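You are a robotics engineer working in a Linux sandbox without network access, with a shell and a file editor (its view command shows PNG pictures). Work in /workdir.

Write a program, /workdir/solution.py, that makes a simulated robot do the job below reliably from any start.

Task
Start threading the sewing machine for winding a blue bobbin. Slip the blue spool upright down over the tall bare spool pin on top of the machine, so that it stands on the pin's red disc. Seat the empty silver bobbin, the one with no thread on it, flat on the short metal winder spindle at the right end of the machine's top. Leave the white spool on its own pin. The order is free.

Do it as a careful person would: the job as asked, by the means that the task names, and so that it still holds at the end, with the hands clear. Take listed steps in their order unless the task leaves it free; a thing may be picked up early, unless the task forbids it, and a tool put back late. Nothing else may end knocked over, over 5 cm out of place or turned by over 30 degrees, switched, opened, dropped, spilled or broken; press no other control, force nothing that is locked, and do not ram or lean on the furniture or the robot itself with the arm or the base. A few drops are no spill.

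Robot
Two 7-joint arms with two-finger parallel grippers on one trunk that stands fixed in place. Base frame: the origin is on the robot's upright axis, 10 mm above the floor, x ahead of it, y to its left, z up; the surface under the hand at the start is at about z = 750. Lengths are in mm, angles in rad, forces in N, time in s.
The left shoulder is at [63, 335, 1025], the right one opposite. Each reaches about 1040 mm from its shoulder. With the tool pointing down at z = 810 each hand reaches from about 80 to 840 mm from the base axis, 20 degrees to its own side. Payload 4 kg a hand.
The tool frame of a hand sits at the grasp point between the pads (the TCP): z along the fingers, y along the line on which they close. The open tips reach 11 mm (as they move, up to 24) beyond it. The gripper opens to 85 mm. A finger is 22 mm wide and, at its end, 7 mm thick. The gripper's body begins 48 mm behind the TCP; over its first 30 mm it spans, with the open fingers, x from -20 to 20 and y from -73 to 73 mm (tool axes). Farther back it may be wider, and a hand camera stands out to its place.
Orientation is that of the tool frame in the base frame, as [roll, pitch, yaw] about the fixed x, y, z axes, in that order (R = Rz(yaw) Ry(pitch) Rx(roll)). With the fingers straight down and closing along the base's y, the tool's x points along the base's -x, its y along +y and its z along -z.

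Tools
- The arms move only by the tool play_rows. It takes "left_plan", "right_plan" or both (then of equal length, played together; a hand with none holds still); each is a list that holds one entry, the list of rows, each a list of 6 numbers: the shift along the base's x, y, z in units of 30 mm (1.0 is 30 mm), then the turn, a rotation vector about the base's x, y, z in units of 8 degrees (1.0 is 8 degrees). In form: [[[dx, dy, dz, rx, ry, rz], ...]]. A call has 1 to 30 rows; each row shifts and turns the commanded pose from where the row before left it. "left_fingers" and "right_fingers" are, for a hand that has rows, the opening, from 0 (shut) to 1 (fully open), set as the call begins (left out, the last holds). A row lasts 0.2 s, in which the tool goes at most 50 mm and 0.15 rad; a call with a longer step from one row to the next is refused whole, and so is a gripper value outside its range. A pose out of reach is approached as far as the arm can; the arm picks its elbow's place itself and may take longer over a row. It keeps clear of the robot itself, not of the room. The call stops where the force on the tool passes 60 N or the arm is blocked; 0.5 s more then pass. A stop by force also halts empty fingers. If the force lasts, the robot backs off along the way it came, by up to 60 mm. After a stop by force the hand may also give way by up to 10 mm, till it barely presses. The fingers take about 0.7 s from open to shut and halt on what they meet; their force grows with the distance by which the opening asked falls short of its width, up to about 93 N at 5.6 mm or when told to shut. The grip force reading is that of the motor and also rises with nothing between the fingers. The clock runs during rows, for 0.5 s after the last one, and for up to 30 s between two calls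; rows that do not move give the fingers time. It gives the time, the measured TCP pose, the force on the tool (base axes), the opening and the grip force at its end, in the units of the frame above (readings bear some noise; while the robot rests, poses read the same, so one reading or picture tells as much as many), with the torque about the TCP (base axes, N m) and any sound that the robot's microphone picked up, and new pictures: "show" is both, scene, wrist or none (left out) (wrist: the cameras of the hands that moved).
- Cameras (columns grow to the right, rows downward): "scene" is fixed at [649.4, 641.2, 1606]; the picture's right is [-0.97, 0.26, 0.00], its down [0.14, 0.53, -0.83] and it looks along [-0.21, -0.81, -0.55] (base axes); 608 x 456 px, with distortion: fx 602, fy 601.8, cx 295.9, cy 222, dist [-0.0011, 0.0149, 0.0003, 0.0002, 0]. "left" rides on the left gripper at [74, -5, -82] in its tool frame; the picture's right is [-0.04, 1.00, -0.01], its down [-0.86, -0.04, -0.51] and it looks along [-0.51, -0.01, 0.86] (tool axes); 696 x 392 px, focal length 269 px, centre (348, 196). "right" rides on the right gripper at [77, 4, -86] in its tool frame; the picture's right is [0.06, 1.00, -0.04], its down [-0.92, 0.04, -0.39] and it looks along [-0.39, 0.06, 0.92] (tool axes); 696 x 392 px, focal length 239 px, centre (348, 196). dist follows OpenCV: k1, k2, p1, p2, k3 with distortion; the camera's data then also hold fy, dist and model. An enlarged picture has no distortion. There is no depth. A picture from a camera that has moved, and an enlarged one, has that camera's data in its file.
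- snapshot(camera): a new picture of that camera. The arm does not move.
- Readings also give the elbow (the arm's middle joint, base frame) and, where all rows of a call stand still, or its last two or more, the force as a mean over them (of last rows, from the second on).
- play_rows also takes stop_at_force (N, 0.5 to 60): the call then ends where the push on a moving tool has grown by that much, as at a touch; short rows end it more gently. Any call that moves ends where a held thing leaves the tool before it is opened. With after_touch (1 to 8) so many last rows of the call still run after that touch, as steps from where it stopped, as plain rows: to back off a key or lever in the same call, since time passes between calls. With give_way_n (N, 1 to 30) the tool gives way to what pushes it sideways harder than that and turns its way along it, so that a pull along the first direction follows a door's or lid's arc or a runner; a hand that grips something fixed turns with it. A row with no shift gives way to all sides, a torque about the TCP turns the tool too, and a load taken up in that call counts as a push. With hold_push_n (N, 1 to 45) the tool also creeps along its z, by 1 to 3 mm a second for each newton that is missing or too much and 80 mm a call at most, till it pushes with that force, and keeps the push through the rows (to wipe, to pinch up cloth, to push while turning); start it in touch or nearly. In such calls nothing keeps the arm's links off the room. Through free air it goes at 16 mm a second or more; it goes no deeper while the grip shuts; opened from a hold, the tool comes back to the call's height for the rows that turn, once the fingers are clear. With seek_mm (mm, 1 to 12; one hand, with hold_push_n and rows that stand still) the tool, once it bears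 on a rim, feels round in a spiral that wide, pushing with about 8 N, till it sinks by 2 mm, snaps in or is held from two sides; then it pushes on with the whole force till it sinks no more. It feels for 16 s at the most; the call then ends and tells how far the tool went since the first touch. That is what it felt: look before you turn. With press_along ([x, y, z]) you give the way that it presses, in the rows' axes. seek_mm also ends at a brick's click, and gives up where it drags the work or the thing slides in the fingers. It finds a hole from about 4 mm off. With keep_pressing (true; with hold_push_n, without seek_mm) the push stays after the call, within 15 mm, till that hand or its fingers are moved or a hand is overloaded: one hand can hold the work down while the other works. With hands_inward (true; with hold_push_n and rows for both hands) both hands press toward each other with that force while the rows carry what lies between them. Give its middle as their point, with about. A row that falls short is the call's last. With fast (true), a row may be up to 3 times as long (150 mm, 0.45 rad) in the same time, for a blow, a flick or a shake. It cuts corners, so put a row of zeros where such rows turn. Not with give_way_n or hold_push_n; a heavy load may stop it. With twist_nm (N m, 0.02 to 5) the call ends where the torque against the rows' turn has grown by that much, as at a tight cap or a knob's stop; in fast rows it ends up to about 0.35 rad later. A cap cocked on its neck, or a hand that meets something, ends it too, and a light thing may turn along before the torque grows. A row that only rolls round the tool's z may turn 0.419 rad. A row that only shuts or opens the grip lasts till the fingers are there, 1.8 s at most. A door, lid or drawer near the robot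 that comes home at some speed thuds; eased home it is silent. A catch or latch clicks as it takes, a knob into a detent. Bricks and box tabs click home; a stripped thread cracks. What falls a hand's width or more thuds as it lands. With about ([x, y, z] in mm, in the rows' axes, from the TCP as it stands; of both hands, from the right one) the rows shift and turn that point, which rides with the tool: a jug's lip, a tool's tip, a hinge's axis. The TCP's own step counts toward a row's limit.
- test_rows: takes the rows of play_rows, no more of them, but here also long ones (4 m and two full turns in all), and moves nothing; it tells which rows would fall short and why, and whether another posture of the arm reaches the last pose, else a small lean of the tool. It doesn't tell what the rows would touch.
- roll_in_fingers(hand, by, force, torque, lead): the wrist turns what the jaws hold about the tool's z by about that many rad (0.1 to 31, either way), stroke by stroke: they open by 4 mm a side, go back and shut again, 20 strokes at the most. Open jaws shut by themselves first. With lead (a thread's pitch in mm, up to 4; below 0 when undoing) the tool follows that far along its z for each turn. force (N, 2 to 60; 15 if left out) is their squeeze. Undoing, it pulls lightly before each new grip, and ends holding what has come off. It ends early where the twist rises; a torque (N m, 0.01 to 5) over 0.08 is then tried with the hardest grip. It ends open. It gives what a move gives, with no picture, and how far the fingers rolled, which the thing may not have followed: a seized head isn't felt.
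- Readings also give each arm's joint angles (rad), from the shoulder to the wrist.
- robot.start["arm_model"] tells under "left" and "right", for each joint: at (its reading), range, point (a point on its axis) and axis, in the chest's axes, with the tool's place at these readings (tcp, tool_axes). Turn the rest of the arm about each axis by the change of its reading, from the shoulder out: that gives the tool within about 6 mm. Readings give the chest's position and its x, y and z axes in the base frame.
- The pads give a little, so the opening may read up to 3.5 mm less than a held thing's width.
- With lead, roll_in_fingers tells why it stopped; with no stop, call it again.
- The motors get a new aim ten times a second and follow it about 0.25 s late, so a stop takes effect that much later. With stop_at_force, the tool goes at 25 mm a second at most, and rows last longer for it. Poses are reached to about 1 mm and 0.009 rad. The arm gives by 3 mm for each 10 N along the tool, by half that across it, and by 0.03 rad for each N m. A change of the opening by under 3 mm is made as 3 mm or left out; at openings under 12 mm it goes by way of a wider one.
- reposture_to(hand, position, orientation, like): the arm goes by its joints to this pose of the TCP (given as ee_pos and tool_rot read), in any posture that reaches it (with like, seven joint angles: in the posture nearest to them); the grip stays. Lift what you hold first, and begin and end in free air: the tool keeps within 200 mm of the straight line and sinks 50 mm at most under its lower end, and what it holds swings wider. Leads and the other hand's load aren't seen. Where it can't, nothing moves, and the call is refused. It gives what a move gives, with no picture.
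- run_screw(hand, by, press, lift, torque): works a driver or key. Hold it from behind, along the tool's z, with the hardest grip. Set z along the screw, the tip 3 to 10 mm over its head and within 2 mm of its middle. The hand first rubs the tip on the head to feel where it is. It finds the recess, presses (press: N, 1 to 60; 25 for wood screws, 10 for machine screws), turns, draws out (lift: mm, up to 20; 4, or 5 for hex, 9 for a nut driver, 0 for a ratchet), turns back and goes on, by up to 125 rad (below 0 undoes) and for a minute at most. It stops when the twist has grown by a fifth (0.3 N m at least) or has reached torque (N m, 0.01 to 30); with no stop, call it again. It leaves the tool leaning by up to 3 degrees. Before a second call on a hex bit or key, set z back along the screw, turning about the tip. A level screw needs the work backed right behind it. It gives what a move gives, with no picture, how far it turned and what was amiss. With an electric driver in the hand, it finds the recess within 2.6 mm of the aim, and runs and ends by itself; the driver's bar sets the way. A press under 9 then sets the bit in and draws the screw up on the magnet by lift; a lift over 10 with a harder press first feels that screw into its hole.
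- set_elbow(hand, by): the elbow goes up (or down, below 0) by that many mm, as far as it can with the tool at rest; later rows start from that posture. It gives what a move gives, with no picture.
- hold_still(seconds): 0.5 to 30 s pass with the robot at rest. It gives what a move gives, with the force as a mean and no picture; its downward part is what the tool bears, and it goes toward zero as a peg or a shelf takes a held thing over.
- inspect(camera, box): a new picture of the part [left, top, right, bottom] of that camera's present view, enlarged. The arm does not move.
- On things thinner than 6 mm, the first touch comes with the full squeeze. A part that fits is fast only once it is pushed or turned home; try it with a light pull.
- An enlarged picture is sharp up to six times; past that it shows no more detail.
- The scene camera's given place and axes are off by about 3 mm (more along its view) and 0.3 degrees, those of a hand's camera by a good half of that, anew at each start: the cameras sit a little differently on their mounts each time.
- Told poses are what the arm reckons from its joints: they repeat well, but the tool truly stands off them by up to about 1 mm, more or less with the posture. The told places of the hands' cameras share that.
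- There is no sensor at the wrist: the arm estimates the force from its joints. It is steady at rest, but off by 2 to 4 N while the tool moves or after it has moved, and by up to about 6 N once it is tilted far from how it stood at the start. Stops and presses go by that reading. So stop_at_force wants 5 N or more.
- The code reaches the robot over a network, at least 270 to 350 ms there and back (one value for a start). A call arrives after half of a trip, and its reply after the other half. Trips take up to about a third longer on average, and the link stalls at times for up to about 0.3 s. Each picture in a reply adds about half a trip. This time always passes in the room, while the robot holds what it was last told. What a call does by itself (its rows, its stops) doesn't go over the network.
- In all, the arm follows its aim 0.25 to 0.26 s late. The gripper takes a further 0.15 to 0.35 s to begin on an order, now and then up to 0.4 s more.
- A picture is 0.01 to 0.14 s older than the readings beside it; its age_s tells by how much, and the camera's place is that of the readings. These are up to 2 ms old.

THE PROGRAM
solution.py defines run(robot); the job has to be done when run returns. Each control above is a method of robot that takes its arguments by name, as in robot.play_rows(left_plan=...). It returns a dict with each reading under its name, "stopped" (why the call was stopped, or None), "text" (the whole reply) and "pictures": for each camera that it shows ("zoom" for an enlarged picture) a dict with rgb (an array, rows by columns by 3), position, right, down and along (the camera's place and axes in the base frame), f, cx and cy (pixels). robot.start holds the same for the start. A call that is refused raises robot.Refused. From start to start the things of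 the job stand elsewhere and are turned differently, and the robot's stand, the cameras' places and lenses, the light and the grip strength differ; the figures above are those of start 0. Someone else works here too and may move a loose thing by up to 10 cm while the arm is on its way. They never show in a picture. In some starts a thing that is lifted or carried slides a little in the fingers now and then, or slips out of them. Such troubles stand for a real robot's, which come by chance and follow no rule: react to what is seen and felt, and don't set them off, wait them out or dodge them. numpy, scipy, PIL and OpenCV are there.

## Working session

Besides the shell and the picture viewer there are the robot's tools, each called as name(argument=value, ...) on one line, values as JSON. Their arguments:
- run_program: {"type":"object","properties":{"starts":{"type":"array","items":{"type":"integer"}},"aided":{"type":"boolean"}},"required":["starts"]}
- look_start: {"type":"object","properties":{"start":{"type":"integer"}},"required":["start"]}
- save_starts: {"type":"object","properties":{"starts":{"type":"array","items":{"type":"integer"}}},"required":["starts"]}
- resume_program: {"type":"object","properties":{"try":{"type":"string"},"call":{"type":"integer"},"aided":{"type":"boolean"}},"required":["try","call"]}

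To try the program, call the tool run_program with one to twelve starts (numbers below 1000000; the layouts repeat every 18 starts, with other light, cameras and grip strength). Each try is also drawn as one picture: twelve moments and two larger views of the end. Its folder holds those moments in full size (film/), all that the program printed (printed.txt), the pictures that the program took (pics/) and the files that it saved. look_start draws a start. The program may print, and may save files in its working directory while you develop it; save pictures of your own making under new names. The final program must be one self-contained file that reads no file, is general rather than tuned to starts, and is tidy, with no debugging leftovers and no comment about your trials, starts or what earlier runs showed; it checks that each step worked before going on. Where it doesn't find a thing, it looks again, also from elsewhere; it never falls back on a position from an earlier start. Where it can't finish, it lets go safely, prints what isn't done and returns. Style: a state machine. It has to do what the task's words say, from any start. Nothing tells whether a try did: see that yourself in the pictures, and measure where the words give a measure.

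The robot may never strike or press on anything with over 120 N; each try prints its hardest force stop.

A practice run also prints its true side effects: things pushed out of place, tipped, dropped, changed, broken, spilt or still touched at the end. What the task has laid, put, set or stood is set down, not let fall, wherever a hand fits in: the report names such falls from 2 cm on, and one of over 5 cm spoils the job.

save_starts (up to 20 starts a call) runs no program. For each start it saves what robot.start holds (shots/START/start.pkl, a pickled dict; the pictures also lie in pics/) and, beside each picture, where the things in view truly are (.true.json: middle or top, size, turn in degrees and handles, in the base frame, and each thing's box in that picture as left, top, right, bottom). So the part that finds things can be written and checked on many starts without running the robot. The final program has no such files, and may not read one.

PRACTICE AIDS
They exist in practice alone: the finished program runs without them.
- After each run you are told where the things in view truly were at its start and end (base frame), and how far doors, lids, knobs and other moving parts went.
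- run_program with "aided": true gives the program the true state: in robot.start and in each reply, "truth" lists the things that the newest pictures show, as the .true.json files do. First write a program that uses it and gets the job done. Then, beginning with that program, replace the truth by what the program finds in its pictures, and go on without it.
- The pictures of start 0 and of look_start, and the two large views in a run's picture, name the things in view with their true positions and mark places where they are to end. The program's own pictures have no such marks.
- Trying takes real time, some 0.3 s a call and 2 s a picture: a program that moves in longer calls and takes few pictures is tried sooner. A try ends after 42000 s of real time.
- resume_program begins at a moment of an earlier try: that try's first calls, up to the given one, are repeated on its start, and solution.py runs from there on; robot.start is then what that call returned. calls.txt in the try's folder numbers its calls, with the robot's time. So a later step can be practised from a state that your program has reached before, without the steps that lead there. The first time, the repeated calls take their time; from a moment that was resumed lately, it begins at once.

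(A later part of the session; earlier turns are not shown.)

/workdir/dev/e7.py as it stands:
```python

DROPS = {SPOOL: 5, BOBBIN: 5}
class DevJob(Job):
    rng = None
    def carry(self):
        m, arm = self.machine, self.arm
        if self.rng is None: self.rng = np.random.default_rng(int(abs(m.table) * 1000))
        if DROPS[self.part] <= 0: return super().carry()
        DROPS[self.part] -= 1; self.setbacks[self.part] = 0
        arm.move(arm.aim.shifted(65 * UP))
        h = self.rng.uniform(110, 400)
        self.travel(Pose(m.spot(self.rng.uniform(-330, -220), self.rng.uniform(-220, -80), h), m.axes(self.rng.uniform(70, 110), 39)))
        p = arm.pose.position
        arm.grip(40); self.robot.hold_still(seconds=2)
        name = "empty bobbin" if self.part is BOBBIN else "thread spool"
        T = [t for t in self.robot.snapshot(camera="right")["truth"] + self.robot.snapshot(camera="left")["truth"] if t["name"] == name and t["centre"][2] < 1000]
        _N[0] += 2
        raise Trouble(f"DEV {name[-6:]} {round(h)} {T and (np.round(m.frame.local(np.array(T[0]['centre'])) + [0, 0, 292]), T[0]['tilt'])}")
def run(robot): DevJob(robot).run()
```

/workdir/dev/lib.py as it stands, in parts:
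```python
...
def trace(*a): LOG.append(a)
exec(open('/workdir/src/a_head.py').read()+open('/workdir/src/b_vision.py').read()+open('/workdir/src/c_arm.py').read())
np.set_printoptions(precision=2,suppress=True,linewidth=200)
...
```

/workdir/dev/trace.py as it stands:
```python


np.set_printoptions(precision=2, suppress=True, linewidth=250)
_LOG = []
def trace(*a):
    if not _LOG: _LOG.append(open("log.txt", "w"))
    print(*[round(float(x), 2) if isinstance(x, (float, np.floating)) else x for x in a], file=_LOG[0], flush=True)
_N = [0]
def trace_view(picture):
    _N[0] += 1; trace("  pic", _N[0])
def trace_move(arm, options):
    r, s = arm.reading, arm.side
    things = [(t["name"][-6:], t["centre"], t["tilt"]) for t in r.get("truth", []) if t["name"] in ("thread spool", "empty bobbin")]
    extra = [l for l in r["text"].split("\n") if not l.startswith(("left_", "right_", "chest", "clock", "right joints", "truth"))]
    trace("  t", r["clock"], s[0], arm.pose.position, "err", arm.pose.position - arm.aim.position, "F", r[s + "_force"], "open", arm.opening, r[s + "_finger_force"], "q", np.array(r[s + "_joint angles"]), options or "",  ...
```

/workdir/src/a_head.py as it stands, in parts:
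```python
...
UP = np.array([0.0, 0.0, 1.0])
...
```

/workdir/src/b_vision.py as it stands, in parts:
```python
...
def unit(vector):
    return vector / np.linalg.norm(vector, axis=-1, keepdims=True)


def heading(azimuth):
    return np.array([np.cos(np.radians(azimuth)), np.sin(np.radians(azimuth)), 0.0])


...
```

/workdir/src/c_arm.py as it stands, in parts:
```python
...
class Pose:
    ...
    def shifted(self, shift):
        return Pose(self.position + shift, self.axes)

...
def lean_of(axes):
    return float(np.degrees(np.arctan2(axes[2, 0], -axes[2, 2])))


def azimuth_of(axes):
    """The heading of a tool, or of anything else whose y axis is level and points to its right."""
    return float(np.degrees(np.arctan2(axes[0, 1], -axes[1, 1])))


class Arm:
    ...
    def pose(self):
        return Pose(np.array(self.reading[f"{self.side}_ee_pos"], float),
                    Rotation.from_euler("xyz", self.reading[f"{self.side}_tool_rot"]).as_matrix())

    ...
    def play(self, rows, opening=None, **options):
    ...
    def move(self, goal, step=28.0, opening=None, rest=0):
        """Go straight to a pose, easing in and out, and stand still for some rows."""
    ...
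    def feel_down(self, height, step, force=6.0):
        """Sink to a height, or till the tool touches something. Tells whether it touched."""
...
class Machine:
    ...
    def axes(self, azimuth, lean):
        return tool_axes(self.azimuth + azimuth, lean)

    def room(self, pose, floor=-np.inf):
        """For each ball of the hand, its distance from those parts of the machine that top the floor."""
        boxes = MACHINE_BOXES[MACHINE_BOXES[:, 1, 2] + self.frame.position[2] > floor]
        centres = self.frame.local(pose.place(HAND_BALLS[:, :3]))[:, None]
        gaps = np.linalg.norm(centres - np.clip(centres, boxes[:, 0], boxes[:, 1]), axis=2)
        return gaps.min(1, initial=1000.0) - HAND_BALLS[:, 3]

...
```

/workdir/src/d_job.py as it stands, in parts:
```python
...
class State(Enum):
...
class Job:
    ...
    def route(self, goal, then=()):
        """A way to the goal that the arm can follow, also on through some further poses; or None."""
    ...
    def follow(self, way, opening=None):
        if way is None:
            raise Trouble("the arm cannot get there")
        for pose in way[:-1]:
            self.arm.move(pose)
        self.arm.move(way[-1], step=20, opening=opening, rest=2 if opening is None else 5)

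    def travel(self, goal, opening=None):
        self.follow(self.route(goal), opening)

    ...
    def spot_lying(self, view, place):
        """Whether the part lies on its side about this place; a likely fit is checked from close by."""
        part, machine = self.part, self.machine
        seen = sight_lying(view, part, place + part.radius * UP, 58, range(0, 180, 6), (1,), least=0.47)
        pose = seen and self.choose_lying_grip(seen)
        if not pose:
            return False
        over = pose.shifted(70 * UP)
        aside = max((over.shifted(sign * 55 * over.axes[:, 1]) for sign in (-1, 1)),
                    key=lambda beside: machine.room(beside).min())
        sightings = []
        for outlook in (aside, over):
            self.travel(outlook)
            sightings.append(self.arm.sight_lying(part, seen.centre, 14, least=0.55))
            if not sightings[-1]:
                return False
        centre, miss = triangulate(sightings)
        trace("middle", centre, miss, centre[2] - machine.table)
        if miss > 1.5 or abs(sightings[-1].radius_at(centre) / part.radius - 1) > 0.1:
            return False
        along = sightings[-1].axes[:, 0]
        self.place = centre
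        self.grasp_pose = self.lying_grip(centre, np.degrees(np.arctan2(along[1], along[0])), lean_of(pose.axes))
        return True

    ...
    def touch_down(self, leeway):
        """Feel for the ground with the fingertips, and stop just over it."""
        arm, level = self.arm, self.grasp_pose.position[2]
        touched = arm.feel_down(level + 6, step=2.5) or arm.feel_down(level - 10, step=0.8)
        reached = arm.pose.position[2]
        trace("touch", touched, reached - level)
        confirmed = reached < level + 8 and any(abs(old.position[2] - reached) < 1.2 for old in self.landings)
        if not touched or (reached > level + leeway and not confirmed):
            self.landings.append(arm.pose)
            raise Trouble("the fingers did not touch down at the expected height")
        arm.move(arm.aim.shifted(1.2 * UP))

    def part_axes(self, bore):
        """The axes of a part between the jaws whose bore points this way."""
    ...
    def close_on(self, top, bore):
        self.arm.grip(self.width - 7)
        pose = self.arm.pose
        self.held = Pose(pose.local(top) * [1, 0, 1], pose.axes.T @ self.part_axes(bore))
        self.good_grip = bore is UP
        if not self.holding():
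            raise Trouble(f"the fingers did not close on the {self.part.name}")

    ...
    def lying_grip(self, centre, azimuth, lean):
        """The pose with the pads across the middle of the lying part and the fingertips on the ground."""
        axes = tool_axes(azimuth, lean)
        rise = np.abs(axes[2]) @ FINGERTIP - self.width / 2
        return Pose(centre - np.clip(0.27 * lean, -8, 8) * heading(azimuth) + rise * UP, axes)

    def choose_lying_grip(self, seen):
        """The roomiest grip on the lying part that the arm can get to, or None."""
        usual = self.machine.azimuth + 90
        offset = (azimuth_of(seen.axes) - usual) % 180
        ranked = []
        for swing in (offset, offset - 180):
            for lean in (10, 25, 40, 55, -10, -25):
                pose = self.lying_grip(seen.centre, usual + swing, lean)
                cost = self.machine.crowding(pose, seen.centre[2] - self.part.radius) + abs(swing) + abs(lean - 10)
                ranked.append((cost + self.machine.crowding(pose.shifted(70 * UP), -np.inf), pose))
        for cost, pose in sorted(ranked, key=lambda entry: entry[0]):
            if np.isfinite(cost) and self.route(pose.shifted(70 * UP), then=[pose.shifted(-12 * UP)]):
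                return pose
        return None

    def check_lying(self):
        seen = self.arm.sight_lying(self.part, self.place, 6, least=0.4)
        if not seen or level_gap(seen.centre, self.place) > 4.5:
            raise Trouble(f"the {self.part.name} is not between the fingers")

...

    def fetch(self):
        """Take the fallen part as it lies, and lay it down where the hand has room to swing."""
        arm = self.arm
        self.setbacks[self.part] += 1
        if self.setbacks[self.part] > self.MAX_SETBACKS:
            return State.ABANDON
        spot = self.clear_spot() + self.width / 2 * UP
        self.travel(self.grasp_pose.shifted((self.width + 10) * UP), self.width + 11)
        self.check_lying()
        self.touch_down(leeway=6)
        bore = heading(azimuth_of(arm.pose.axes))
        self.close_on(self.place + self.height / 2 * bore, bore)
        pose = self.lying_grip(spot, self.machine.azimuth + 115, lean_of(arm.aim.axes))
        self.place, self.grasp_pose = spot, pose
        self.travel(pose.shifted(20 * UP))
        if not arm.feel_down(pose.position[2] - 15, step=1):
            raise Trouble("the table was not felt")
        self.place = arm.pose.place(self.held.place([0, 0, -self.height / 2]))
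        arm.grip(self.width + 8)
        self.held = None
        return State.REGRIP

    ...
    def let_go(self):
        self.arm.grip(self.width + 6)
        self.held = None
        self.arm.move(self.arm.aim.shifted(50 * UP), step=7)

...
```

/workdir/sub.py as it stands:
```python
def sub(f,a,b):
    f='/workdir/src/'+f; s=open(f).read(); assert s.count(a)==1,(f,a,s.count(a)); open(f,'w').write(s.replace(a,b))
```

```bash
cd /workdir && grep -E "^(touch|middle|lying 0.[5-9]|TROUBLE|test right)" runs/013_start12/log.txt | cut -c1-150 | sed -n '2,10p;50,64p'; python3 - <<'EOF'
from sub import sub
sub('d_job.py','''        pose = seen and self.choose_lying_grip(seen)
        if not pose:
            return False
        over = pose.shifted(70 * UP)
        aside = max((over.shifted(sign * 55 * over.axes[:, 1]) for sign in (-1, 1)),
                    key=lambda beside: machine.room(beside).min())
        sightings = []
        for outlook in (aside, over):
            self.travel(outlook)
''','''        ways = seen and self.ways_over_lying(seen)
        if not ways:
            return False
        sightings = []
        for way in ways:
            self.follow(way)
''')
sub('d_job.py','''        part, machine = self.part, self.machine
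        seen = sight_lying''','''        part = self.part
        seen = sight_lying''')
sub('d_job.py','centre[2] - machine.table)','centre[2] - self.machine.table)')
sub('d_job.py','''        along = sightings[-1].axes[:, 0]
        self.place = centre
        self.grasp_pose = self.lying_grip(centre, np.degrees(np.arctan2(along[1], along[0])), lean_of(pose.axes))
''','''        self.place = centre
        self.grasp_pose = self.lying_grip(centre, azimuth_of(sightings[-1].axes), lean_of(self.arm.aim.axes))
''')
sub('c_arm.py','''    """The heading of a tool, or of anything else whose y axis is level and points to its right."""
    return float(np.degrees(np.arctan2(axes[0, 1], -axes[1, 1])))''','''    return float(np.degrees(np.arctan2(axes[1, 0], axes[0, 0])))''')
s=open('src/d_job.py').read()
a,b=s.index('    def choose_lying_grip'),s.index('    def check_lying')
s=s[:a]+'''    def ways_over_lying(self, seen):
        """For the roomiest grip within reach: a way to beside the lying part, and one on to right over it."""
        machine = self.machine
        usual = machine.azimuth + 90
        offset = (azimuth_of(seen.axes) - usual) % 180
        ranked = []
        for swing in (offset, offset - 180):
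            for lean in (0, 12, 25, 40, 55, -12, -25):
                grip = self.lying_grip(seen.centre, usual + swing, lean)
                crowding = max(machine.crowding(grip.shifted(rise * UP), seen.centre[2] - self.part.radius)
                               for rise in (0, 70))
                ranked.append((crowding + abs(swing) + abs(lean), grip))
        for cost, grip in sorted(ranked, key=lambda entry: entry[0]):
            over = grip.shifted(70 * UP)
            beside = max((over.shifted(shift * over.axes[:, 1]) for shift in (-55, 55)),
                         key=lambda pose: machine.room(pose).min())
            way = np.isfinite(cost) and self.route(beside, then=[over, grip.shifted(-12 * UP)])
            if way:
                return way, [over]
        return None

'''+s[b:]
open('src/d_job.py','w').write(s)
sub('d_job.py','''        """Feel for the ground with the fingertips, and stop just over it."""''','''        """Feel for the ground with the fingertips and stop just over it. Gives how early they touched."""''')
sub('d_job.py','''        touched = arm.feel_down(level + 6, step=2.5) or''','''        touched = arm.feel_down(level + 14, step=2.5) or''')
sub('d_job.py','''        arm.move(arm.aim.shifted(1.2 * UP))
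''','''        arm.move(arm.aim.shifted(1.2 * UP))
        return reached - level
''')
sub('d_job.py','''        self.touch_down(leeway=6)
        bore = heading(azimuth_of(arm.pose.axes))
        self.close_on(self.place + self.height / 2 * bore, bore)
''','''        if self.touch_down(leeway=self.width - 3) > 6:
            self.draw_toward(spot)
            return State.FIND
        bore = heading(azimuth_of(arm.pose.axes))
        self.close_on(self.place + self.height / 2 * bore, bore)
''')
sub('d_job.py','''    def fetch(self):''','''    def draw_toward(self, spot):
        """Pinch what stands out of the lying part, and draw it away from the ledge that a finger is on."""
        self.arm.grip(self.width - 6)
        shift = 35 * unit((spot - self.place) * [1, 1, 0])
        self.arm.play([np.r_[shift / 30 / 14, 0, 0, 0]] * 14, stop_at_force=15)
        self.place = self.place + shift
        self.let_go()

    def fetch(self):''')
EOF
./build.sh dev dev/e7.py
```

```text
TROUBLE DEV  spool 177 (array([-118., -200.,   15.]), 90)
lying 0.75 [ 594.12 -146.39  779.12] 0 1 [46.62 54.56 91.65]
lying 0.6 [ 597.6  -146.97  779.12] 8.0 0.95 [37.06 43.3  72.09]
lying 0.91 [ 595.28 -145.23  779.12] 2.0 1.01 [47.32 55.02 91.92]
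middle [ 596.51 -145.26  773.  ] 1.19 6.88
lying 0.76 [ 595.33 -145.26  773.  ] 0.0 1.04 [38.   43.11 68.64]
touch True 19.27
TROUBLE the fingers did not touch down at the expected height
lying 0.74 [ 594.11 -146.39  779.12] 0 1 [47.02 55.06 92.42]
test right hand would fall short: row 5, 6, 7 (row 5: joint 4, 6 at its end (1 is at the shoulder); short by 52.0 mm and 0.035 rad; no clear posture r
test right hand would fall short: row 2, 3 (row 2: joint 4 at its end (1 is at the shoulder); short by 9.0 mm and 0.14 rad; another posture of the arm
test right hand would fall short: row 5, 6 (row 5: joint 4 at its end (1 is at the shoulder); short by 13.0 mm and 0.017 rad; another posture of the a
test right hand would fall short: row 2, 3, 4 (row 2: joint 4 at its end (1 is at the shoulder); short by 49.0 mm and 0.506 rad; no clear posture reac
test right hand would fall short: row 5, 6, 7 (row 5: joint 4, 6 at its end (1 is at the shoulder); short by 121.0 mm and 0.471 rad; no clear posture 
test right hand would fall short: row 2, 3, 4 (row 2: joint 4 at its end (1 is at the shoulder); short by 17.0 mm and 0.157 rad; another posture of th
test right hand would fall short: row 5, 6, 7 (row 5: joint 4 at its end (1 is at the shoulder); short by 36.0 mm and 0.14 rad; another posture of the
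test right hand would fall short: row 2, 3, 4 (row 2: joint 4 at its end (1 is at the shoulder); short by 127.0 mm and 1.431 rad; no clear posture rea
test right hand would fall short: row 5, 6, 7 (row 5: joint 3, 6 at its end (1 is at the shoulder); short by 169.0 mm and 0.82 rad; no clear posture r
test right hand would fall short: row 2, 3 (row 2: joint 4 at its end (1 is at the shoulder); short by 5.0 mm and 0.035 rad; no clear posture reaches 
test right hand would fall short: row 5, 6 (row 5: joint 4 at its end (1 is at the shoulder); short by 6.0 mm and 0.017 rad; no clear posture reaches 
TROUBLE the arm cannot get there
test right hand would fall short: row 2, 3, 4 (row 2: joint 4 at its end (1 is at the shoulder); short by 12.0 mm and 0.227 rad; another posture of th
test right hand would fall short: row 5, 6, 7 (row 5: joint 4 at its end (1 is at the shoulder); short by 32.0 mm and 0.035 rad; another posture of th
test right hand would fall short: row 2, 3, 4 (row 2: joint 4 at its end (1 is at the shoulder); short by 19.0 mm and 0.367 rad; no clear posture reac
1230 solution.py
```

run_program(starts=[12,9], aided=true)

```text
start 12: the program ran to its end; ended at 1560 s after 773 calls; force stops 0; side effects: empty bobbin was dropped, not set down; spool blue was dropped, not set down; picture: runs/014_start12/film.png
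truly, at the start (base frame, mm): thread spool middle [458.0, -32.0, 793.0], turned -89.0 degrees; right spool pin top [710.0, 58.0, 1060.0], turned -89.0 degrees; empty bobbin middle [352.0, -174.0, 774.0], turned 99.0 degrees; bobbin winder top [677.0, -9.0, 1063.0], turned -89.0 degrees; take-up lever middle [663.0, 245.0, 1054.0], slid to 0.0 (shut -1.0, open 51.0); thread tension dial middle [641.0, 190.0, 1032.0], turned to -0.0 degrees (shut -90.0, open 90.0); start-stop button middle [646.0, 215.0, 951.0], slid to -0.0 (shut 0.0, open 2.0); reverse button middle [646.0, 227.0, 922.0], slid to -0.0 (shut 0.0, open 2.0); acrylic extension table middle [615.0, 279.0, 811.0], turned -89.0 degrees; speed slider middle [644.0, 127.0, 1004.0], slid to 20.0 (shut 0.0, open 40.0); needle threader lever middle [675.0, 271.0, 898.0], slid to -0.1 (shut 0.0, open 11.0); threader barrel middle [673.0, 262.0, 885.0], turned to -0.0 degrees (shut 0.0, open 52.0); bobbin door middle [639.0, 251.0, 830.0], turned to -0.0 degrees (shut 0.0, open 95.0); thread spool middle [709.0, 104.0, 1084.0], turned -89.0 degrees; feed dog middle [674.0, 253.0, 852.0], slid to 0.0 (shut -3.0, open 3.0); presser foot lifter middle [746.0, 231.0, 953.0], turned to 1.0 degrees (shut 0.0, open 50.0)
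truly, at the end (base frame, mm): thread spool middle [614.0, -66.0, 781.0], turned 72.0 degrees; right spool pin top [710.0, 58.0, 1060.0], turned -89.0 degrees; empty bobbin middle [387.0, 20.0, 778.0], turned 54.0 degrees; bobbin winder top [677.0, -9.0, 1063.0], turned -89.0 degrees; bobbin winder spindle middle [677.0, -9.0, 1064.0], turned to 0.0 degrees (shut 0.0, open 360.0); bobbin winder switch middle [677.0, 19.0, 1067.0], slid to 0.0 (shut 0.0, open 10.0); handwheel middle [692.0, -59.0, 1004.0], turned to 0.0 degrees (shut 0.0, open 360.0); stitch pattern dial middle [620.0, 9.0, 954.0], turned to -60.0 degrees (shut -60.0, open 60.0); stitch length dial middle [620.0, 9.0, 890.0], turned to -50.0 degrees (shut -100.0, open 100.0); thread spool middle [709.0, 104.0, 1084.0], turned -89.0 degrees; speed slider middle [644.0, 127.0, 1004.0], slid to 20.0 (shut 0.0, open 40.0); sewing machine power switch middle [661.0, -52.0, 854.0], slid to 10.0 (shut 0.0, open 10.0); take-up lever middle [663.0, 245.0, 1054.0], slid to 0.0 (shut -1.0, open 51.0); sewing machine middle [689.0, 132.0, 942.0], turned -89.0 degrees; acrylic extension table middle [615.0, 279.0, 811.0], turned -89.0 degrees; start-stop button middle [646.0, 215.0, 951.0], slid to -0.0 (shut 0.0, open 2.0)
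truly, parts that move: take-up lever slides from -1 (shut) to 51 (open) mm: 0 at the start, 0 to 0 on the way, 0 at the end; thread tension dial turns from -90 (shut) to 90 (open) degrees: -0 at the start, -0 to -0 on the way, -0 at the end; start-stop button slides from 0 (shut) to 2 (open) mm: -0 at the start, -0 to -0 on the way, -0 at the end; reverse button slides from 0 (shut) to 2 (open) mm: -0 at the start, -0 to -0 on the way, -0 at the end; speed slider slides from 0 (shut) to 40 (open) mm: 20 at the start, 20 to 20 on the way, 20 at the end; needle threader lever slides from 0 (shut) to 11 (open) mm: -0.1 at the start, -0.1 to -0.1 on the way, -0.1 at the end; threader barrel turns from 0 (shut) to 52 (open) degrees: -0 at the start, -0 to -0 on the way, -0 at the end; bobbin door turns from 0 (shut) to 95 (open) degrees: -0 at the start, -0 to -0 on the way, -0 at the end
carry: DEV  spool 241 (array([ -98., -121.,   15.]), 90)
find: the blue spool was not found within reach
find: the blue spool was not found within reach
find: the blue spool was not found within reach
carry: DEV bobbin 234 (array([-298., -127.,    8.]), 0)
carry: DEV bobbin 334 (array([-323.,  -29.,   12.]), 90)
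find: the empty bobbin was not found within reach
find: the empty bobbin was not found within reach
find: the empty bobbin was not found within reach
NOT DONE: the blue spool is not seated.
NOT DONE: the empty bobbin is not seated.

start 9: the program ran to its end; ended at 2273 s after 1171 calls; force stops 0; side effects: empty bobbin was dropped, not set down; spool blue was dropped, not set down; picture: runs/014_start9/film.png
truly, at the start (base frame, mm): thread spool middle [426.0, -8.0, 779.0], turned -92.0 degrees; right spool pin top [683.0, 66.0, 1047.0], turned -92.0 degrees; empty bobbin middle [390.0, -197.0, 761.0], turned -80.0 degrees; bobbin winder top [646.0, 2.0, 1049.0], turned -92.0 degrees; thread tension dial middle [622.0, 203.0, 1018.0], turned to -0.0 degrees (shut -90.0, open 90.0); bobbin winder switch middle [647.0, 29.0, 1053.0], slid to 0.0 (shut 0.0, open 10.0); bobbin winder spindle middle [646.0, 2.0, 1050.0], turned to 0.0 degrees (shut 0.0, open 360.0); speed slider middle [621.0, 140.0, 990.0], slid to 20.0 (shut 0.0, open 40.0); thread spool middle [684.0, 112.0, 1071.0], turned -92.0 degrees; take-up lever middle [647.0, 255.0, 1040.0], slid to 0.0 (shut -1.0, open 51.0); stitch pattern dial middle [590.0, 23.0, 940.0], turned to -60.0 degrees (shut -60.0, open 60.0); handwheel middle [658.0, -50.0, 990.0], turned to 0.0 degrees (shut 0.0, open 360.0)
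truly, at the end (base frame, mm): thread spool middle [683.0, 66.0, 1071.0], turned -178.0 degrees; right spool pin top [683.0, 66.0, 1047.0], turned -92.0 degrees; empty bobbin middle [402.0, -26.0, 764.0], turned -117.0 degrees; bobbin winder top [646.0, 2.0, 1049.0], turned -92.0 degrees; bobbin winder spindle middle [646.0, 2.0, 1050.0], turned to 0.0 degrees (shut 0.0, open 360.0); bobbin winder switch middle [647.0, 29.0, 1053.0], slid to 0.0 (shut 0.0, open 10.0); handwheel middle [658.0, -50.0, 990.0], turned to 0.0 degrees (shut 0.0, open 360.0); stitch pattern dial middle [590.0, 23.0, 940.0], turned to -60.0 degrees (shut -60.0, open 60.0); thread spool middle [684.0, 112.0, 1071.0], turned -92.0 degrees; stitch length dial middle [590.0, 23.0, 876.0], turned to -50.0 degrees (shut -100.0, open 100.0); speed slider middle [621.0, 140.0, 990.0], slid to 20.0 (shut 0.0, open 40.0); sewing machine power switch middle [628.0, -41.0, 840.0], slid to 10.0 (shut 0.0, open 10.0); sewing machine middle [666.0, 142.0, 928.0], turned -92.0 degrees; take-up lever middle [647.0, 255.0, 1040.0], slid to 0.0 (shut -1.0, open 51.0)
truly, parts that move: thread tension dial turns from -90 (shut) to 90 (open) degrees: -0 at the start, -0 to -0 on the way, -0 at the end; bobbin winder switch slides from 0 (shut) to 10 (open) mm: 0 at the start, 0 to 0 on the way, 0 at the end; bobbin winder spindle turns from 0 (shut) to 360 (open) degrees: 0 at the start, 0 to 0 on the way, 0 at the end; speed slider slides from 0 (shut) to 40 (open) mm: 20 at the start, 20 to 20 on the way, 20 at the end; take-up lever slides from -1 (shut) to 51 (open) mm: 0 at the start, 0 to 0 on the way, 0 at the end; stitch pattern dial turns from -60 (shut) to 60 (open) degrees: -60 at the start, -60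 to -60 on the way, -60 at the end; handwheel turns from 0 (shut) to 360 (open) degrees: 0 at the start, 0 to 0 on the way, 0 at the end; stitch length dial turns from -100 (shut) to 100 (open) degrees: -50 at the start, -50 to -50 on the way, -50 at the end
carry: DEV  spool 163 (array([-129., -171.,   10.]), 90)
set_down: stopped in row 4 (right hand): the held thing left the tool; the commanded pose is now the measured one
carry: DEV  spool 176 (array([-159., -183.,   10.]), 90)
carry: DEV  spool 182 (array([-139., -184.,   10.]), 90)
fetch: stopped in row 1 (right hand): the held thing left the tool; the commanded pose is now the measured one
carry: stopped in row 3 (right hand): the held thing left the tool; the commanded pose is now the measured one
regrip: the blue spool is not between the fingers
carry: DEV  spool 236 (array([-148., -237.,   22.]), 90)
carry: DEV bobbin 121 (array([-209., -149.,    4.]), 0)
carry: DEV bobbin 155 (array([-277., -103.,    7.]), 90)
find: the empty bobbin was not found within reach
find: the empty bobbin was not found within reach
find: the empty bobbin was not found within reach
The blue spool is seated.
NOT DONE: the empty bobbin is not seated.
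```

```bash
cd /workdir && wc -l src/*.py dev/*.py && cat build.sh && cat src/a_head.py
```

```text
   78 src/a_head.py
  277 src/b_vision.py
  223 src/c_arm.py
  618 src/d_job.py
   77 dev/base.py
   33 dev/e1.py
   45 dev/e2.py
   92 dev/e3.py
   21 dev/e4.py
   35 dev/e5.py
   21 dev/e6.py
   19 dev/e7.py
   13 dev/lib.py
   22 dev/t1.py
    6 dev/t2.py
   14 dev/t3.py
   18 dev/t5.py
   13 dev/t6.py
   13 dev/t7.py
   16 dev/t8.py
   15 dev/trace.py
   19 dev/vis.py
 1688 total
#!/bin/bash
# build.sh dev [extra.py] | final
cd /workdir
if [ "$1" = final ]; then cat src/*.py | grep -vE '^\s*trace(_move|_view)?\(' > solution.py; else cat src/*.py dev/trace.py $2 > solution.py; fi
python3 -c "import ast;ast.parse(open('solution.py').read())" && wc -l solution.py
"""Put the blue spool on the sewing machine's spool pin and the empty bobbin on its winder.

The right hand does the work, leaning so that its camera looks straight down the bore of the
part it holds. Parts and seats are all found as circles in that one camera, so that most of
the camera's mounting error cancels between them. Lengths are in mm, angles in degrees.
"""
from dataclasses import dataclass
from enum import Enum, auto

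import cv2
import numpy as np
from scipy.optimize import least_squares
from scipy.spatial.transform import Rotation

UP = np.array([0.0, 0.0, 1.0])
LEVEL = np.eye(3)


# ---------------------------------------------------------------- shapes

@dataclass(frozen=True)
class Face:
    """A flat round face, as the camera sees it."""
    circles: tuple      # radii of the concentric edges by which it is recognised
    gauge: float        # radius of the edge that is measured
    outward: int        # +1: brighter outside that edge, -1: darker, 0: either
    skirt: float = 0.0  # height of the like-coloured side wall under that edge


RED_DISC = Face((15.0,), 15.0, +1, 1.0)
BLACK_DISC = Face((9.4,), 9.4, +1, 3.0)
SPOOL_TOP = Face((3.55, 10.5, 11.55), 10.5, -1)
BOBBIN_TOP = Face((3.0, 10.1), 10.1, 0)
BOBBIN_RIM = Face((10.1,), 10.1, 0)


@dataclass(frozen=True)
class Part:
    """A part with a bore, the pin it goes on, and how it is held."""
    name: str
    top: Face           # its upper face while loose or held
    seated_top: Face    # its upper face with the pin through it
    radius: float
    height: float
    bore: float         # radius
    core: float         # radius between its two flanges
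    pin_height: float
    leans: tuple        # the tool's angles from the vertical, best first
    ahead: float        # its axis lies this far ahead of the tool point
    below: float        # its foot lies this far under the tool point
    azimuths: tuple     # tool headings at the seat, against the machine, that spare its neighbours


SPOOL = Part("blue spool", SPOOL_TOP, SPOOL_TOP, 13.0, 48.0, 3.55, 12.0, 54.5,
             leans=(40, 44, 48), ahead=5.0, below=42.0, azimuths=(58, 52, 46))
BOBBIN = Part("empty bobbin", BOBBIN_TOP, BOBBIN_RIM, 10.2, 11.7, 3.05, 4.0, 13.5,
              leans=(38, 42), ahead=7.5, below=26.0, azimuths=(75, 68, 60))

# The machine's own axes start at the red disc: x to its back, y to its left, z up.
MACHINE_HEIGHT = 292.0
WINDER_PLACE = np.array([-34.0, -66.0, 0.0])
MACHINE_BOXES = np.array([((-97, -135, -300), (60, 262, 0)),     # body, dials and handwheel
                          ((-120, -120, -300), (85, 262, -270)),  # the mat it stands on
                          ((-198, 12, -300), (18, 435, -205)),    # extension table
                          ((-14, 32, 0), (14, 60, 56)),           # white spool
                          ((-3, -3, 0), (3, 3, 56)),              # bare pin
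                          ((-41, -45, 0), (-27, -31, 15)),        # winder switch
                          ((-300, -900, -300), (300, -495, -130))], float)  # kept out of: the table's far end
WHITE_SPOOL_TOP = np.array([0.0, 46.0, 48.0])
BARE_TOP = np.array([-8.0, -44.0, 0.0])                   # a plain white patch of the top
ROUGH_TABLE_HEIGHT = 750.0

# The hand and wrist as balls (x, y, z, radius) in the tool's axes.
HAND_BALLS = np.array([(0, -24, 10, 14), (0, 24, 10, 14), (0, -42, -40, 24), (0, 42, -40, 24),
                       (0, 0, -95, 48), (78, 0, -88, 36), (-50, 0, -100, 32), (62, 0, -165, 44),
                       (0, 0, -170, 48), (0, 0, -240, 52), (0, 0, -310, 65)], float)
FINGERTIP = np.array([11.0, 0.0, 23.0])                   # a pad's outer corner, nearly shut
FULL_OPENING = 85.0
```

```bash
cd /workdir && cat src/b_vision.py
```

```text
# ---------------------------------------------------------------- geometry

def unit(vector):
    return vector / np.linalg.norm(vector, axis=-1, keepdims=True)


def heading(azimuth):
    return np.array([np.cos(np.radians(azimuth)), np.sin(np.radians(azimuth)), 0.0])


def turn(axis, angle):
    return Rotation.from_rotvec(np.asarray(axis) * np.radians(angle)).as_matrix()


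def level_gap(a, b):
    return float(np.linalg.norm((a - b)[:2]))


def spokes(axes, count):
    """Unit vectors all round, in the plane of the first two of these axes."""
    angle = np.arange(count) * 2 * np.pi / count
    return np.outer(np.cos(angle), axes[:, 0]) + np.outer(np.sin(angle), axes[:, 1])


def grid(centre, half, step, axes=LEVEL):
    """Points that cover a square about the centre, rows along the second axis."""
    ticks = np.arange(-int(half / step), int(half / step) + 1) * step
    return centre + ticks[None, :, None] * axes[:, 0] + ticks[:, None, None] * axes[:, 1]


# ---------------------------------------------------------------- pictures

class View:
    """A picture with its camera."""

    def __init__(self, picture, shift=0.0):
        self.rgb = np.asarray(picture["rgb"], np.float32)
        self.eye = np.asarray(picture["position"], float) + shift
        self.axes = np.column_stack([picture["right"], picture["down"], picture["along"]])
        self.focal = float(picture["f"])
        self.middle = np.array([picture["cx"], picture["cy"]], float)
        self.size = np.array(self.rgb.shape[1::-1])

    def project(self, points):
        local = (points - self.eye) @ self.axes
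        return self.middle + self.focal * local[..., :2] / np.maximum(local[..., 2:], 1.0)

    def shows(self, points, margin=2):
        pixel = self.project(points)
        return np.all((pixel >= margin) & (pixel <= self.size - margin), axis=-1)

    def colours(self, points):
        """The colours at a two-dimensional array of points."""
        pixel = (self.project(points) - 0.5).astype(np.float32)
        return cv2.remap(self.rgb, pixel[..., 0], pixel[..., 1], cv2.INTER_LINEAR,
                         borderMode=cv2.BORDER_REPLICATE)

    def pixel_size(self, point):
        return float((point - self.eye) @ self.axes[:, 2]) / self.focal

    def cast(self, points, origin, normal=UP):
        """Where the lines of sight through these points meet a plane."""
        rays = points - self.eye
        return self.eye + rays * np.asarray((origin - self.eye) @ normal / (rays @ normal))[..., None]


@dataclass
class Sighting:
    """A circle in one picture: its centre and radius hold for the plane that was assumed."""
    view: View
    centre: np.ndarray
    radius: float
    axes: np.ndarray

    def centre_for(self, radius):
        return self.view.eye + (self.centre - self.view.eye) * radius / self.radius

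    def radius_at(self, centre):
        eye = self.view.eye
        return self.radius * np.linalg.norm(centre - eye) / np.linalg.norm(self.centre - eye)


def edge_field(colours):
    """Edge directions as doubled angles, of length near 1 wherever an edge stands above the grain."""
    tone = cv2.GaussianBlur(np.sqrt(colours + 4), (0, 0), 0.7)
    gx, gy = cv2.Sobel(tone, cv2.CV_32F, 1, 0), cv2.Sobel(tone, cv2.CV_32F, 0, 1)
    power = (gx * gx + gy * gy).sum(2)
    weight = 1 / (power + 6 * np.percentile(power, 35) + 0.5)
    return (gx * gx - gy * gy).sum(2) * weight, 2 * (gx * gy).sum(2) * weight


def curve_evidence(field, curve):
    """For each place, the share of a curve about it (in pixels) that lies on edges running its way."""
    reach = int(np.abs(curve).max()) + 3
    x, y = np.exp(-0.5 * ((np.arange(-reach, reach + 1) - curve.T[..., None]) / 0.6) ** 2)
    normal = np.gradient(curve @ [1, 1j]) * 1j
    wave = normal ** 2 / np.abs(normal) / (np.abs(normal) @ (x.sum(1) * y.sum(1)))
    return sum(cv2.filter2D(part, -1, (y.T * weight @ x).astype(np.float32), borderType=cv2.BORDER_CONSTANT)
               for part, weight in zip(field, (wave.real, wave.imag)))


def match_shapes(view, shapes, near, reach, axes=LEVEL):
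    """Which of these shapes, each a few curves about its centre, fits best within reach of a point.

    Gives the evidence, the centre and the shape's key.
    """
    outlines = (view.cast(near + np.array(list(shapes.values())), near, axes[:, 2]) - near) @ axes[:, :2]
    size = np.abs(outlines).max()
    step = max(size / 50, 0.8 * view.pixel_size(near))
    points = grid(near, reach + size + 1, step, axes)
    field = [part * view.shows(points) for part in edge_field(view.colours(points))]
    allowed = np.abs((points - near) @ axes).max(2) <= reach
    best = (-1.0, near, None)
    for key, outline in zip(shapes, outlines):
        shares = [curve_evidence(field, curve / step) for curve in outline]
        evidence = allowed * (np.mean(shares, 0) + np.min(shares, 0)) / 2
        index = np.unravel_index(evidence.argmax(), evidence.shape)
        if evidence[index] > best[0]:
            best = (float(evidence[index]), points[index], key)
    return best


def trace_circle(view, face, centre, radius, axes=LEVEL):
    """Fit the face's gauge edge closely. Gives the sighting and the share of the edge that fits."""
    out = spokes(axes, 120)
    design = np.column_stack([out @ axes[:, :2], np.ones(len(out))])
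    foot = view.cast(centre - face.skirt * axes[:, 2] + radius * out, centre, axes[:, 2])
    skirt = np.maximum(((foot - centre) * out).sum(1) - radius, 0)
    grain = max(0.07, 0.7 * view.pixel_size(centre))
    for reach in (0.8 + skirt.max(), 0.6, 0.4):
        offsets = np.arange(-reach - 0.3, reach + 0.3, 0.02)
        points = centre + out[:, None] * (radius + skirt[:, None] + offsets)[..., None]
        tone = cv2.GaussianBlur(view.colours(points)[..., :2].mean(2), (0, 0), grain / 0.02, sigmaY=0.7)
        slope = np.gradient(tone, axis=1)
        slope = slope * face.outward if face.outward else np.abs(slope)
        edge = offsets[np.where(np.abs(offsets) <= reach, slope, -np.inf).argmax(1)]
        fit = least_squares(lambda p: design @ p - edge, np.zeros(3), loss="cauchy", f_scale=grain)
        centre, radius = centre + axes[:, :2] @ fit.x[:2], radius + fit.x[2]
    return Sighting(view, centre, radius, axes), float(np.mean(np.abs(fit.fun) < 2.5 * grain))


def sight_face(view, face, near, reach, axes=LEVEL, least=0.4):
    """The face as a sighting, if it shows within reach of a point."""
    circles = np.multiply.outer(face.circles, spokes(axes, 360))
    shapes = {scale: scale * circles for scale in np.linspace(0.88, 1.12, 11)}
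    evidence, centre, scale = match_shapes(view, shapes, near, reach, axes)
    if evidence < least:
        return None
    sighting, share = trace_circle(view, face, centre, scale * face.gauge, axes)
    trace("sight", face.gauge, round(evidence, 2), round(share, 2), sighting.centre, round(sighting.radius, 2))
    return sighting if share >= 0.4 else None


def is_blue_spool(sighting):
    """Whether what was sighted is a spool's top with a blue ring on its label."""
    seen = sight_face(sighting.view, SPOOL_TOP, sighting.centre, 3, sighting.axes)
    if not seen:
        return False
    circles = seen.centre + np.multiply.outer([0.9, 1.05], seen.radius * spokes(seen.axes, 36))
    label, ring = np.median(seen.view.colours(circles), axis=1) + 4
    tint = ring / label
    trace("tint", tint)
    return bool(tint[2] > 1.25 * tint[:2].max())


def sight_lying(view, part, near, reach, azimuths, scales, least):
    """The part on its side, told by its two rims and its core, as a sighting whose x runs along its bore."""
    arc = np.linspace(-1.2, 1.2, 90)[:, None]
    shapes = {}
    for azimuth in azimuths:
        axis = heading(azimuth)
        side = unit(np.cross(view.eye - near, axis))
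        rim = (part.radius - 0.1) * (np.cos(arc) * np.cross(axis, side) + np.sin(arc) * side)
        curves = [curve for sign in (-1, 1) for curve in (rim + sign * (part.height / 2 - 0.2) * axis,
                                                          part.height / 4 * arc * axis + sign * part.core * side)]
        shapes.update({(azimuth, scale): scale * np.array(curves) for scale in scales})
    evidence, centre, (azimuth, scale) = match_shapes(view, shapes, near, reach)
    colour = np.median(view.colours(grid(centre, 6, 1)), axis=(0, 1))
    trace("lying", round(evidence, 2), centre, azimuth, scale, colour)
    if evidence < least or (part is SPOOL and colour[2] < 1.15 * colour[:2].max()):
        return None
    return Sighting(view, centre, scale * part.radius, turn(UP, azimuth))


def ray_misses(sightings, point, mount=np.zeros(3)):
    """How far the point lies off each line of sight, with the camera shifted along its own axes."""
    return np.concatenate([np.cross(unit(s.centre - s.view.eye), point - s.view.eye - s.view.axes @ mount)
                           for s in sightings])


def triangulate(sightings):
    """The point where the lines of sight meet, and by how much they miss it."""
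    fit = least_squares(lambda point: ray_misses(sightings, point), sightings[-1].centre)
    return fit.x, float(np.abs(fit.fun).max())


def blobs(mask, points, least):
    """The mask's connected patches of at least that many pixels, each as its mask and its points."""
    count, labels, stats, _ = cv2.connectedComponentsWithStats(mask.astype(np.uint8))
    return [(labels == k, points[labels == k]) for k in range(1, count) if stats[k, cv2.CC_STAT_AREA] >= least]


def morph(image, operation, width):
    return cv2.morphologyEx(image, operation, cv2.getStructuringElement(cv2.MORPH_ELLIPSE, (width, width)))


def spot_discs(view, height):
    """Rough places of the red and the black disc: a pair of dark spots on a bright ground."""
    points = grid(np.array([view.eye[0] + 150, view.eye[1], height]), 380, 1.0)
    colours = view.colours(points)
    ground = morph(colours.astype(np.uint8), cv2.MORPH_CLOSE, 45).astype(np.float32)
    shade = (colours + 1) / (ground + 1)
    shown = view.shows(points)
    bright = ground[..., 1] > np.percentile(colours[shown][:, 1], 50)
    redness = shade[..., 0] / shade[..., 1]
    found = []
    for mask, face in (((redness > 1.5) & (shade[..., 1] < 0.6), RED_DISC),
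                       ((redness < 1.4) & (shade[..., 1] < 0.45), BLACK_DISC)):
        mask = morph((mask & shown & bright).astype(np.uint8), cv2.MORPH_OPEN, 3)
        mask = morph(morph(mask, cv2.MORPH_CLOSE, 9), cv2.MORPH_OPEN, 11)
        area = np.pi * face.gauge ** 2
        found.append([patch.mean(0) for _, patch in blobs(mask, points, 0.5 * area)
                      if np.linalg.norm(patch - patch.mean(0), axis=1).max() < 1.9 * face.gauge])
    pairs = [(abs(level_gap(red, black) - np.linalg.norm(WINDER_PLACE)), red, black)
             for red in found[0] for black in found[1]]
    return [(red, black) for miss, red, black in sorted(pairs, key=lambda pair: pair[0]) if miss < 12]


def pitch_evidence(view, part, top, axes, scale, pitches):
    """How well the held part's rims and bore fit the picture, for each pitch about the jaws' line.

    The lower rim shows only outside the upper one, the bore's lower end only inside its upper end.
    """
    step, half = 0.12, part.radius + 0.6 * part.height
    points = grid(top, half, step, axes)
    field = [piece * view.shows(points) for piece in edge_field(view.colours(points))]
    flat = spokes(LEVEL, 90)[:, :2]
    double = 2 * np.arctan2(flat[:, 1], flat[:, 0])
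    between_jaws = np.abs(flat[:, 1]) < 0.7

    def support(circle, shown):
        on_plane = (view.cast(circle, top, axes[:, 2]) - top) @ axes[:, :2]
        band = on_plane + np.array([-0.15, 0, 0.15])[:, None, None] * flat
        pixel = (band / step + int(half / step)).astype(np.float32)
        cos, sin = (cv2.remap(piece, pixel[..., 0], pixel[..., 1], cv2.INTER_LINEAR) for piece in field)
        return (((cos * np.cos(double) + sin * np.sin(double)).max(0) - 0.5) * shown).sum()

    rim, bore, height = scale * part.radius, scale * part.bore, scale * part.height
    scores = []
    for pitch in pitches:
        own = turn(axes[:, 1], pitch) @ axes
        out, foot = spokes(own, len(flat)), top - height * own[:, 2]

        def spread(circle):
            return np.linalg.norm(view.cast(circle, top, own[:, 2]) - top, axis=1)

        low_rim, low_bore = foot + rim * out, foot + bore * out
        scores.append(support(top + scale * max(part.top.circles) * out, between_jaws)
                      + support(low_rim, between_jaws & (spread(low_rim) > rim + 0.3))
                      + support(low_bore, spread(low_bore) < bore - 0.25))
    return np.array(scores)


def straight_edge(view, centre):
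    """The plainest long edge (of a mat, a cloth, a lead) close by, as the vector to it; or None."""
    across, along = np.arange(9, 38, 0.5), np.arange(-45, 45.1, 1.5)
    contrast, edge = 0.012, None
    for out in spokes(LEVEL, 72):
        points = centre + across[:, None, None] * out + along[:, None] * np.cross(UP, out)
        tone = cv2.GaussianBlur(np.log(view.colours(points) + 8), (0, 0), 1, sigmaY=2)
        slope = np.abs(np.median(np.gradient(tone, axis=0), axis=1)).max(1)
        if slope.max() > contrast:
            contrast, edge = slope.max(), across[slope.argmax()] * out
    trace("edge", contrast, edge)
    return edge
```

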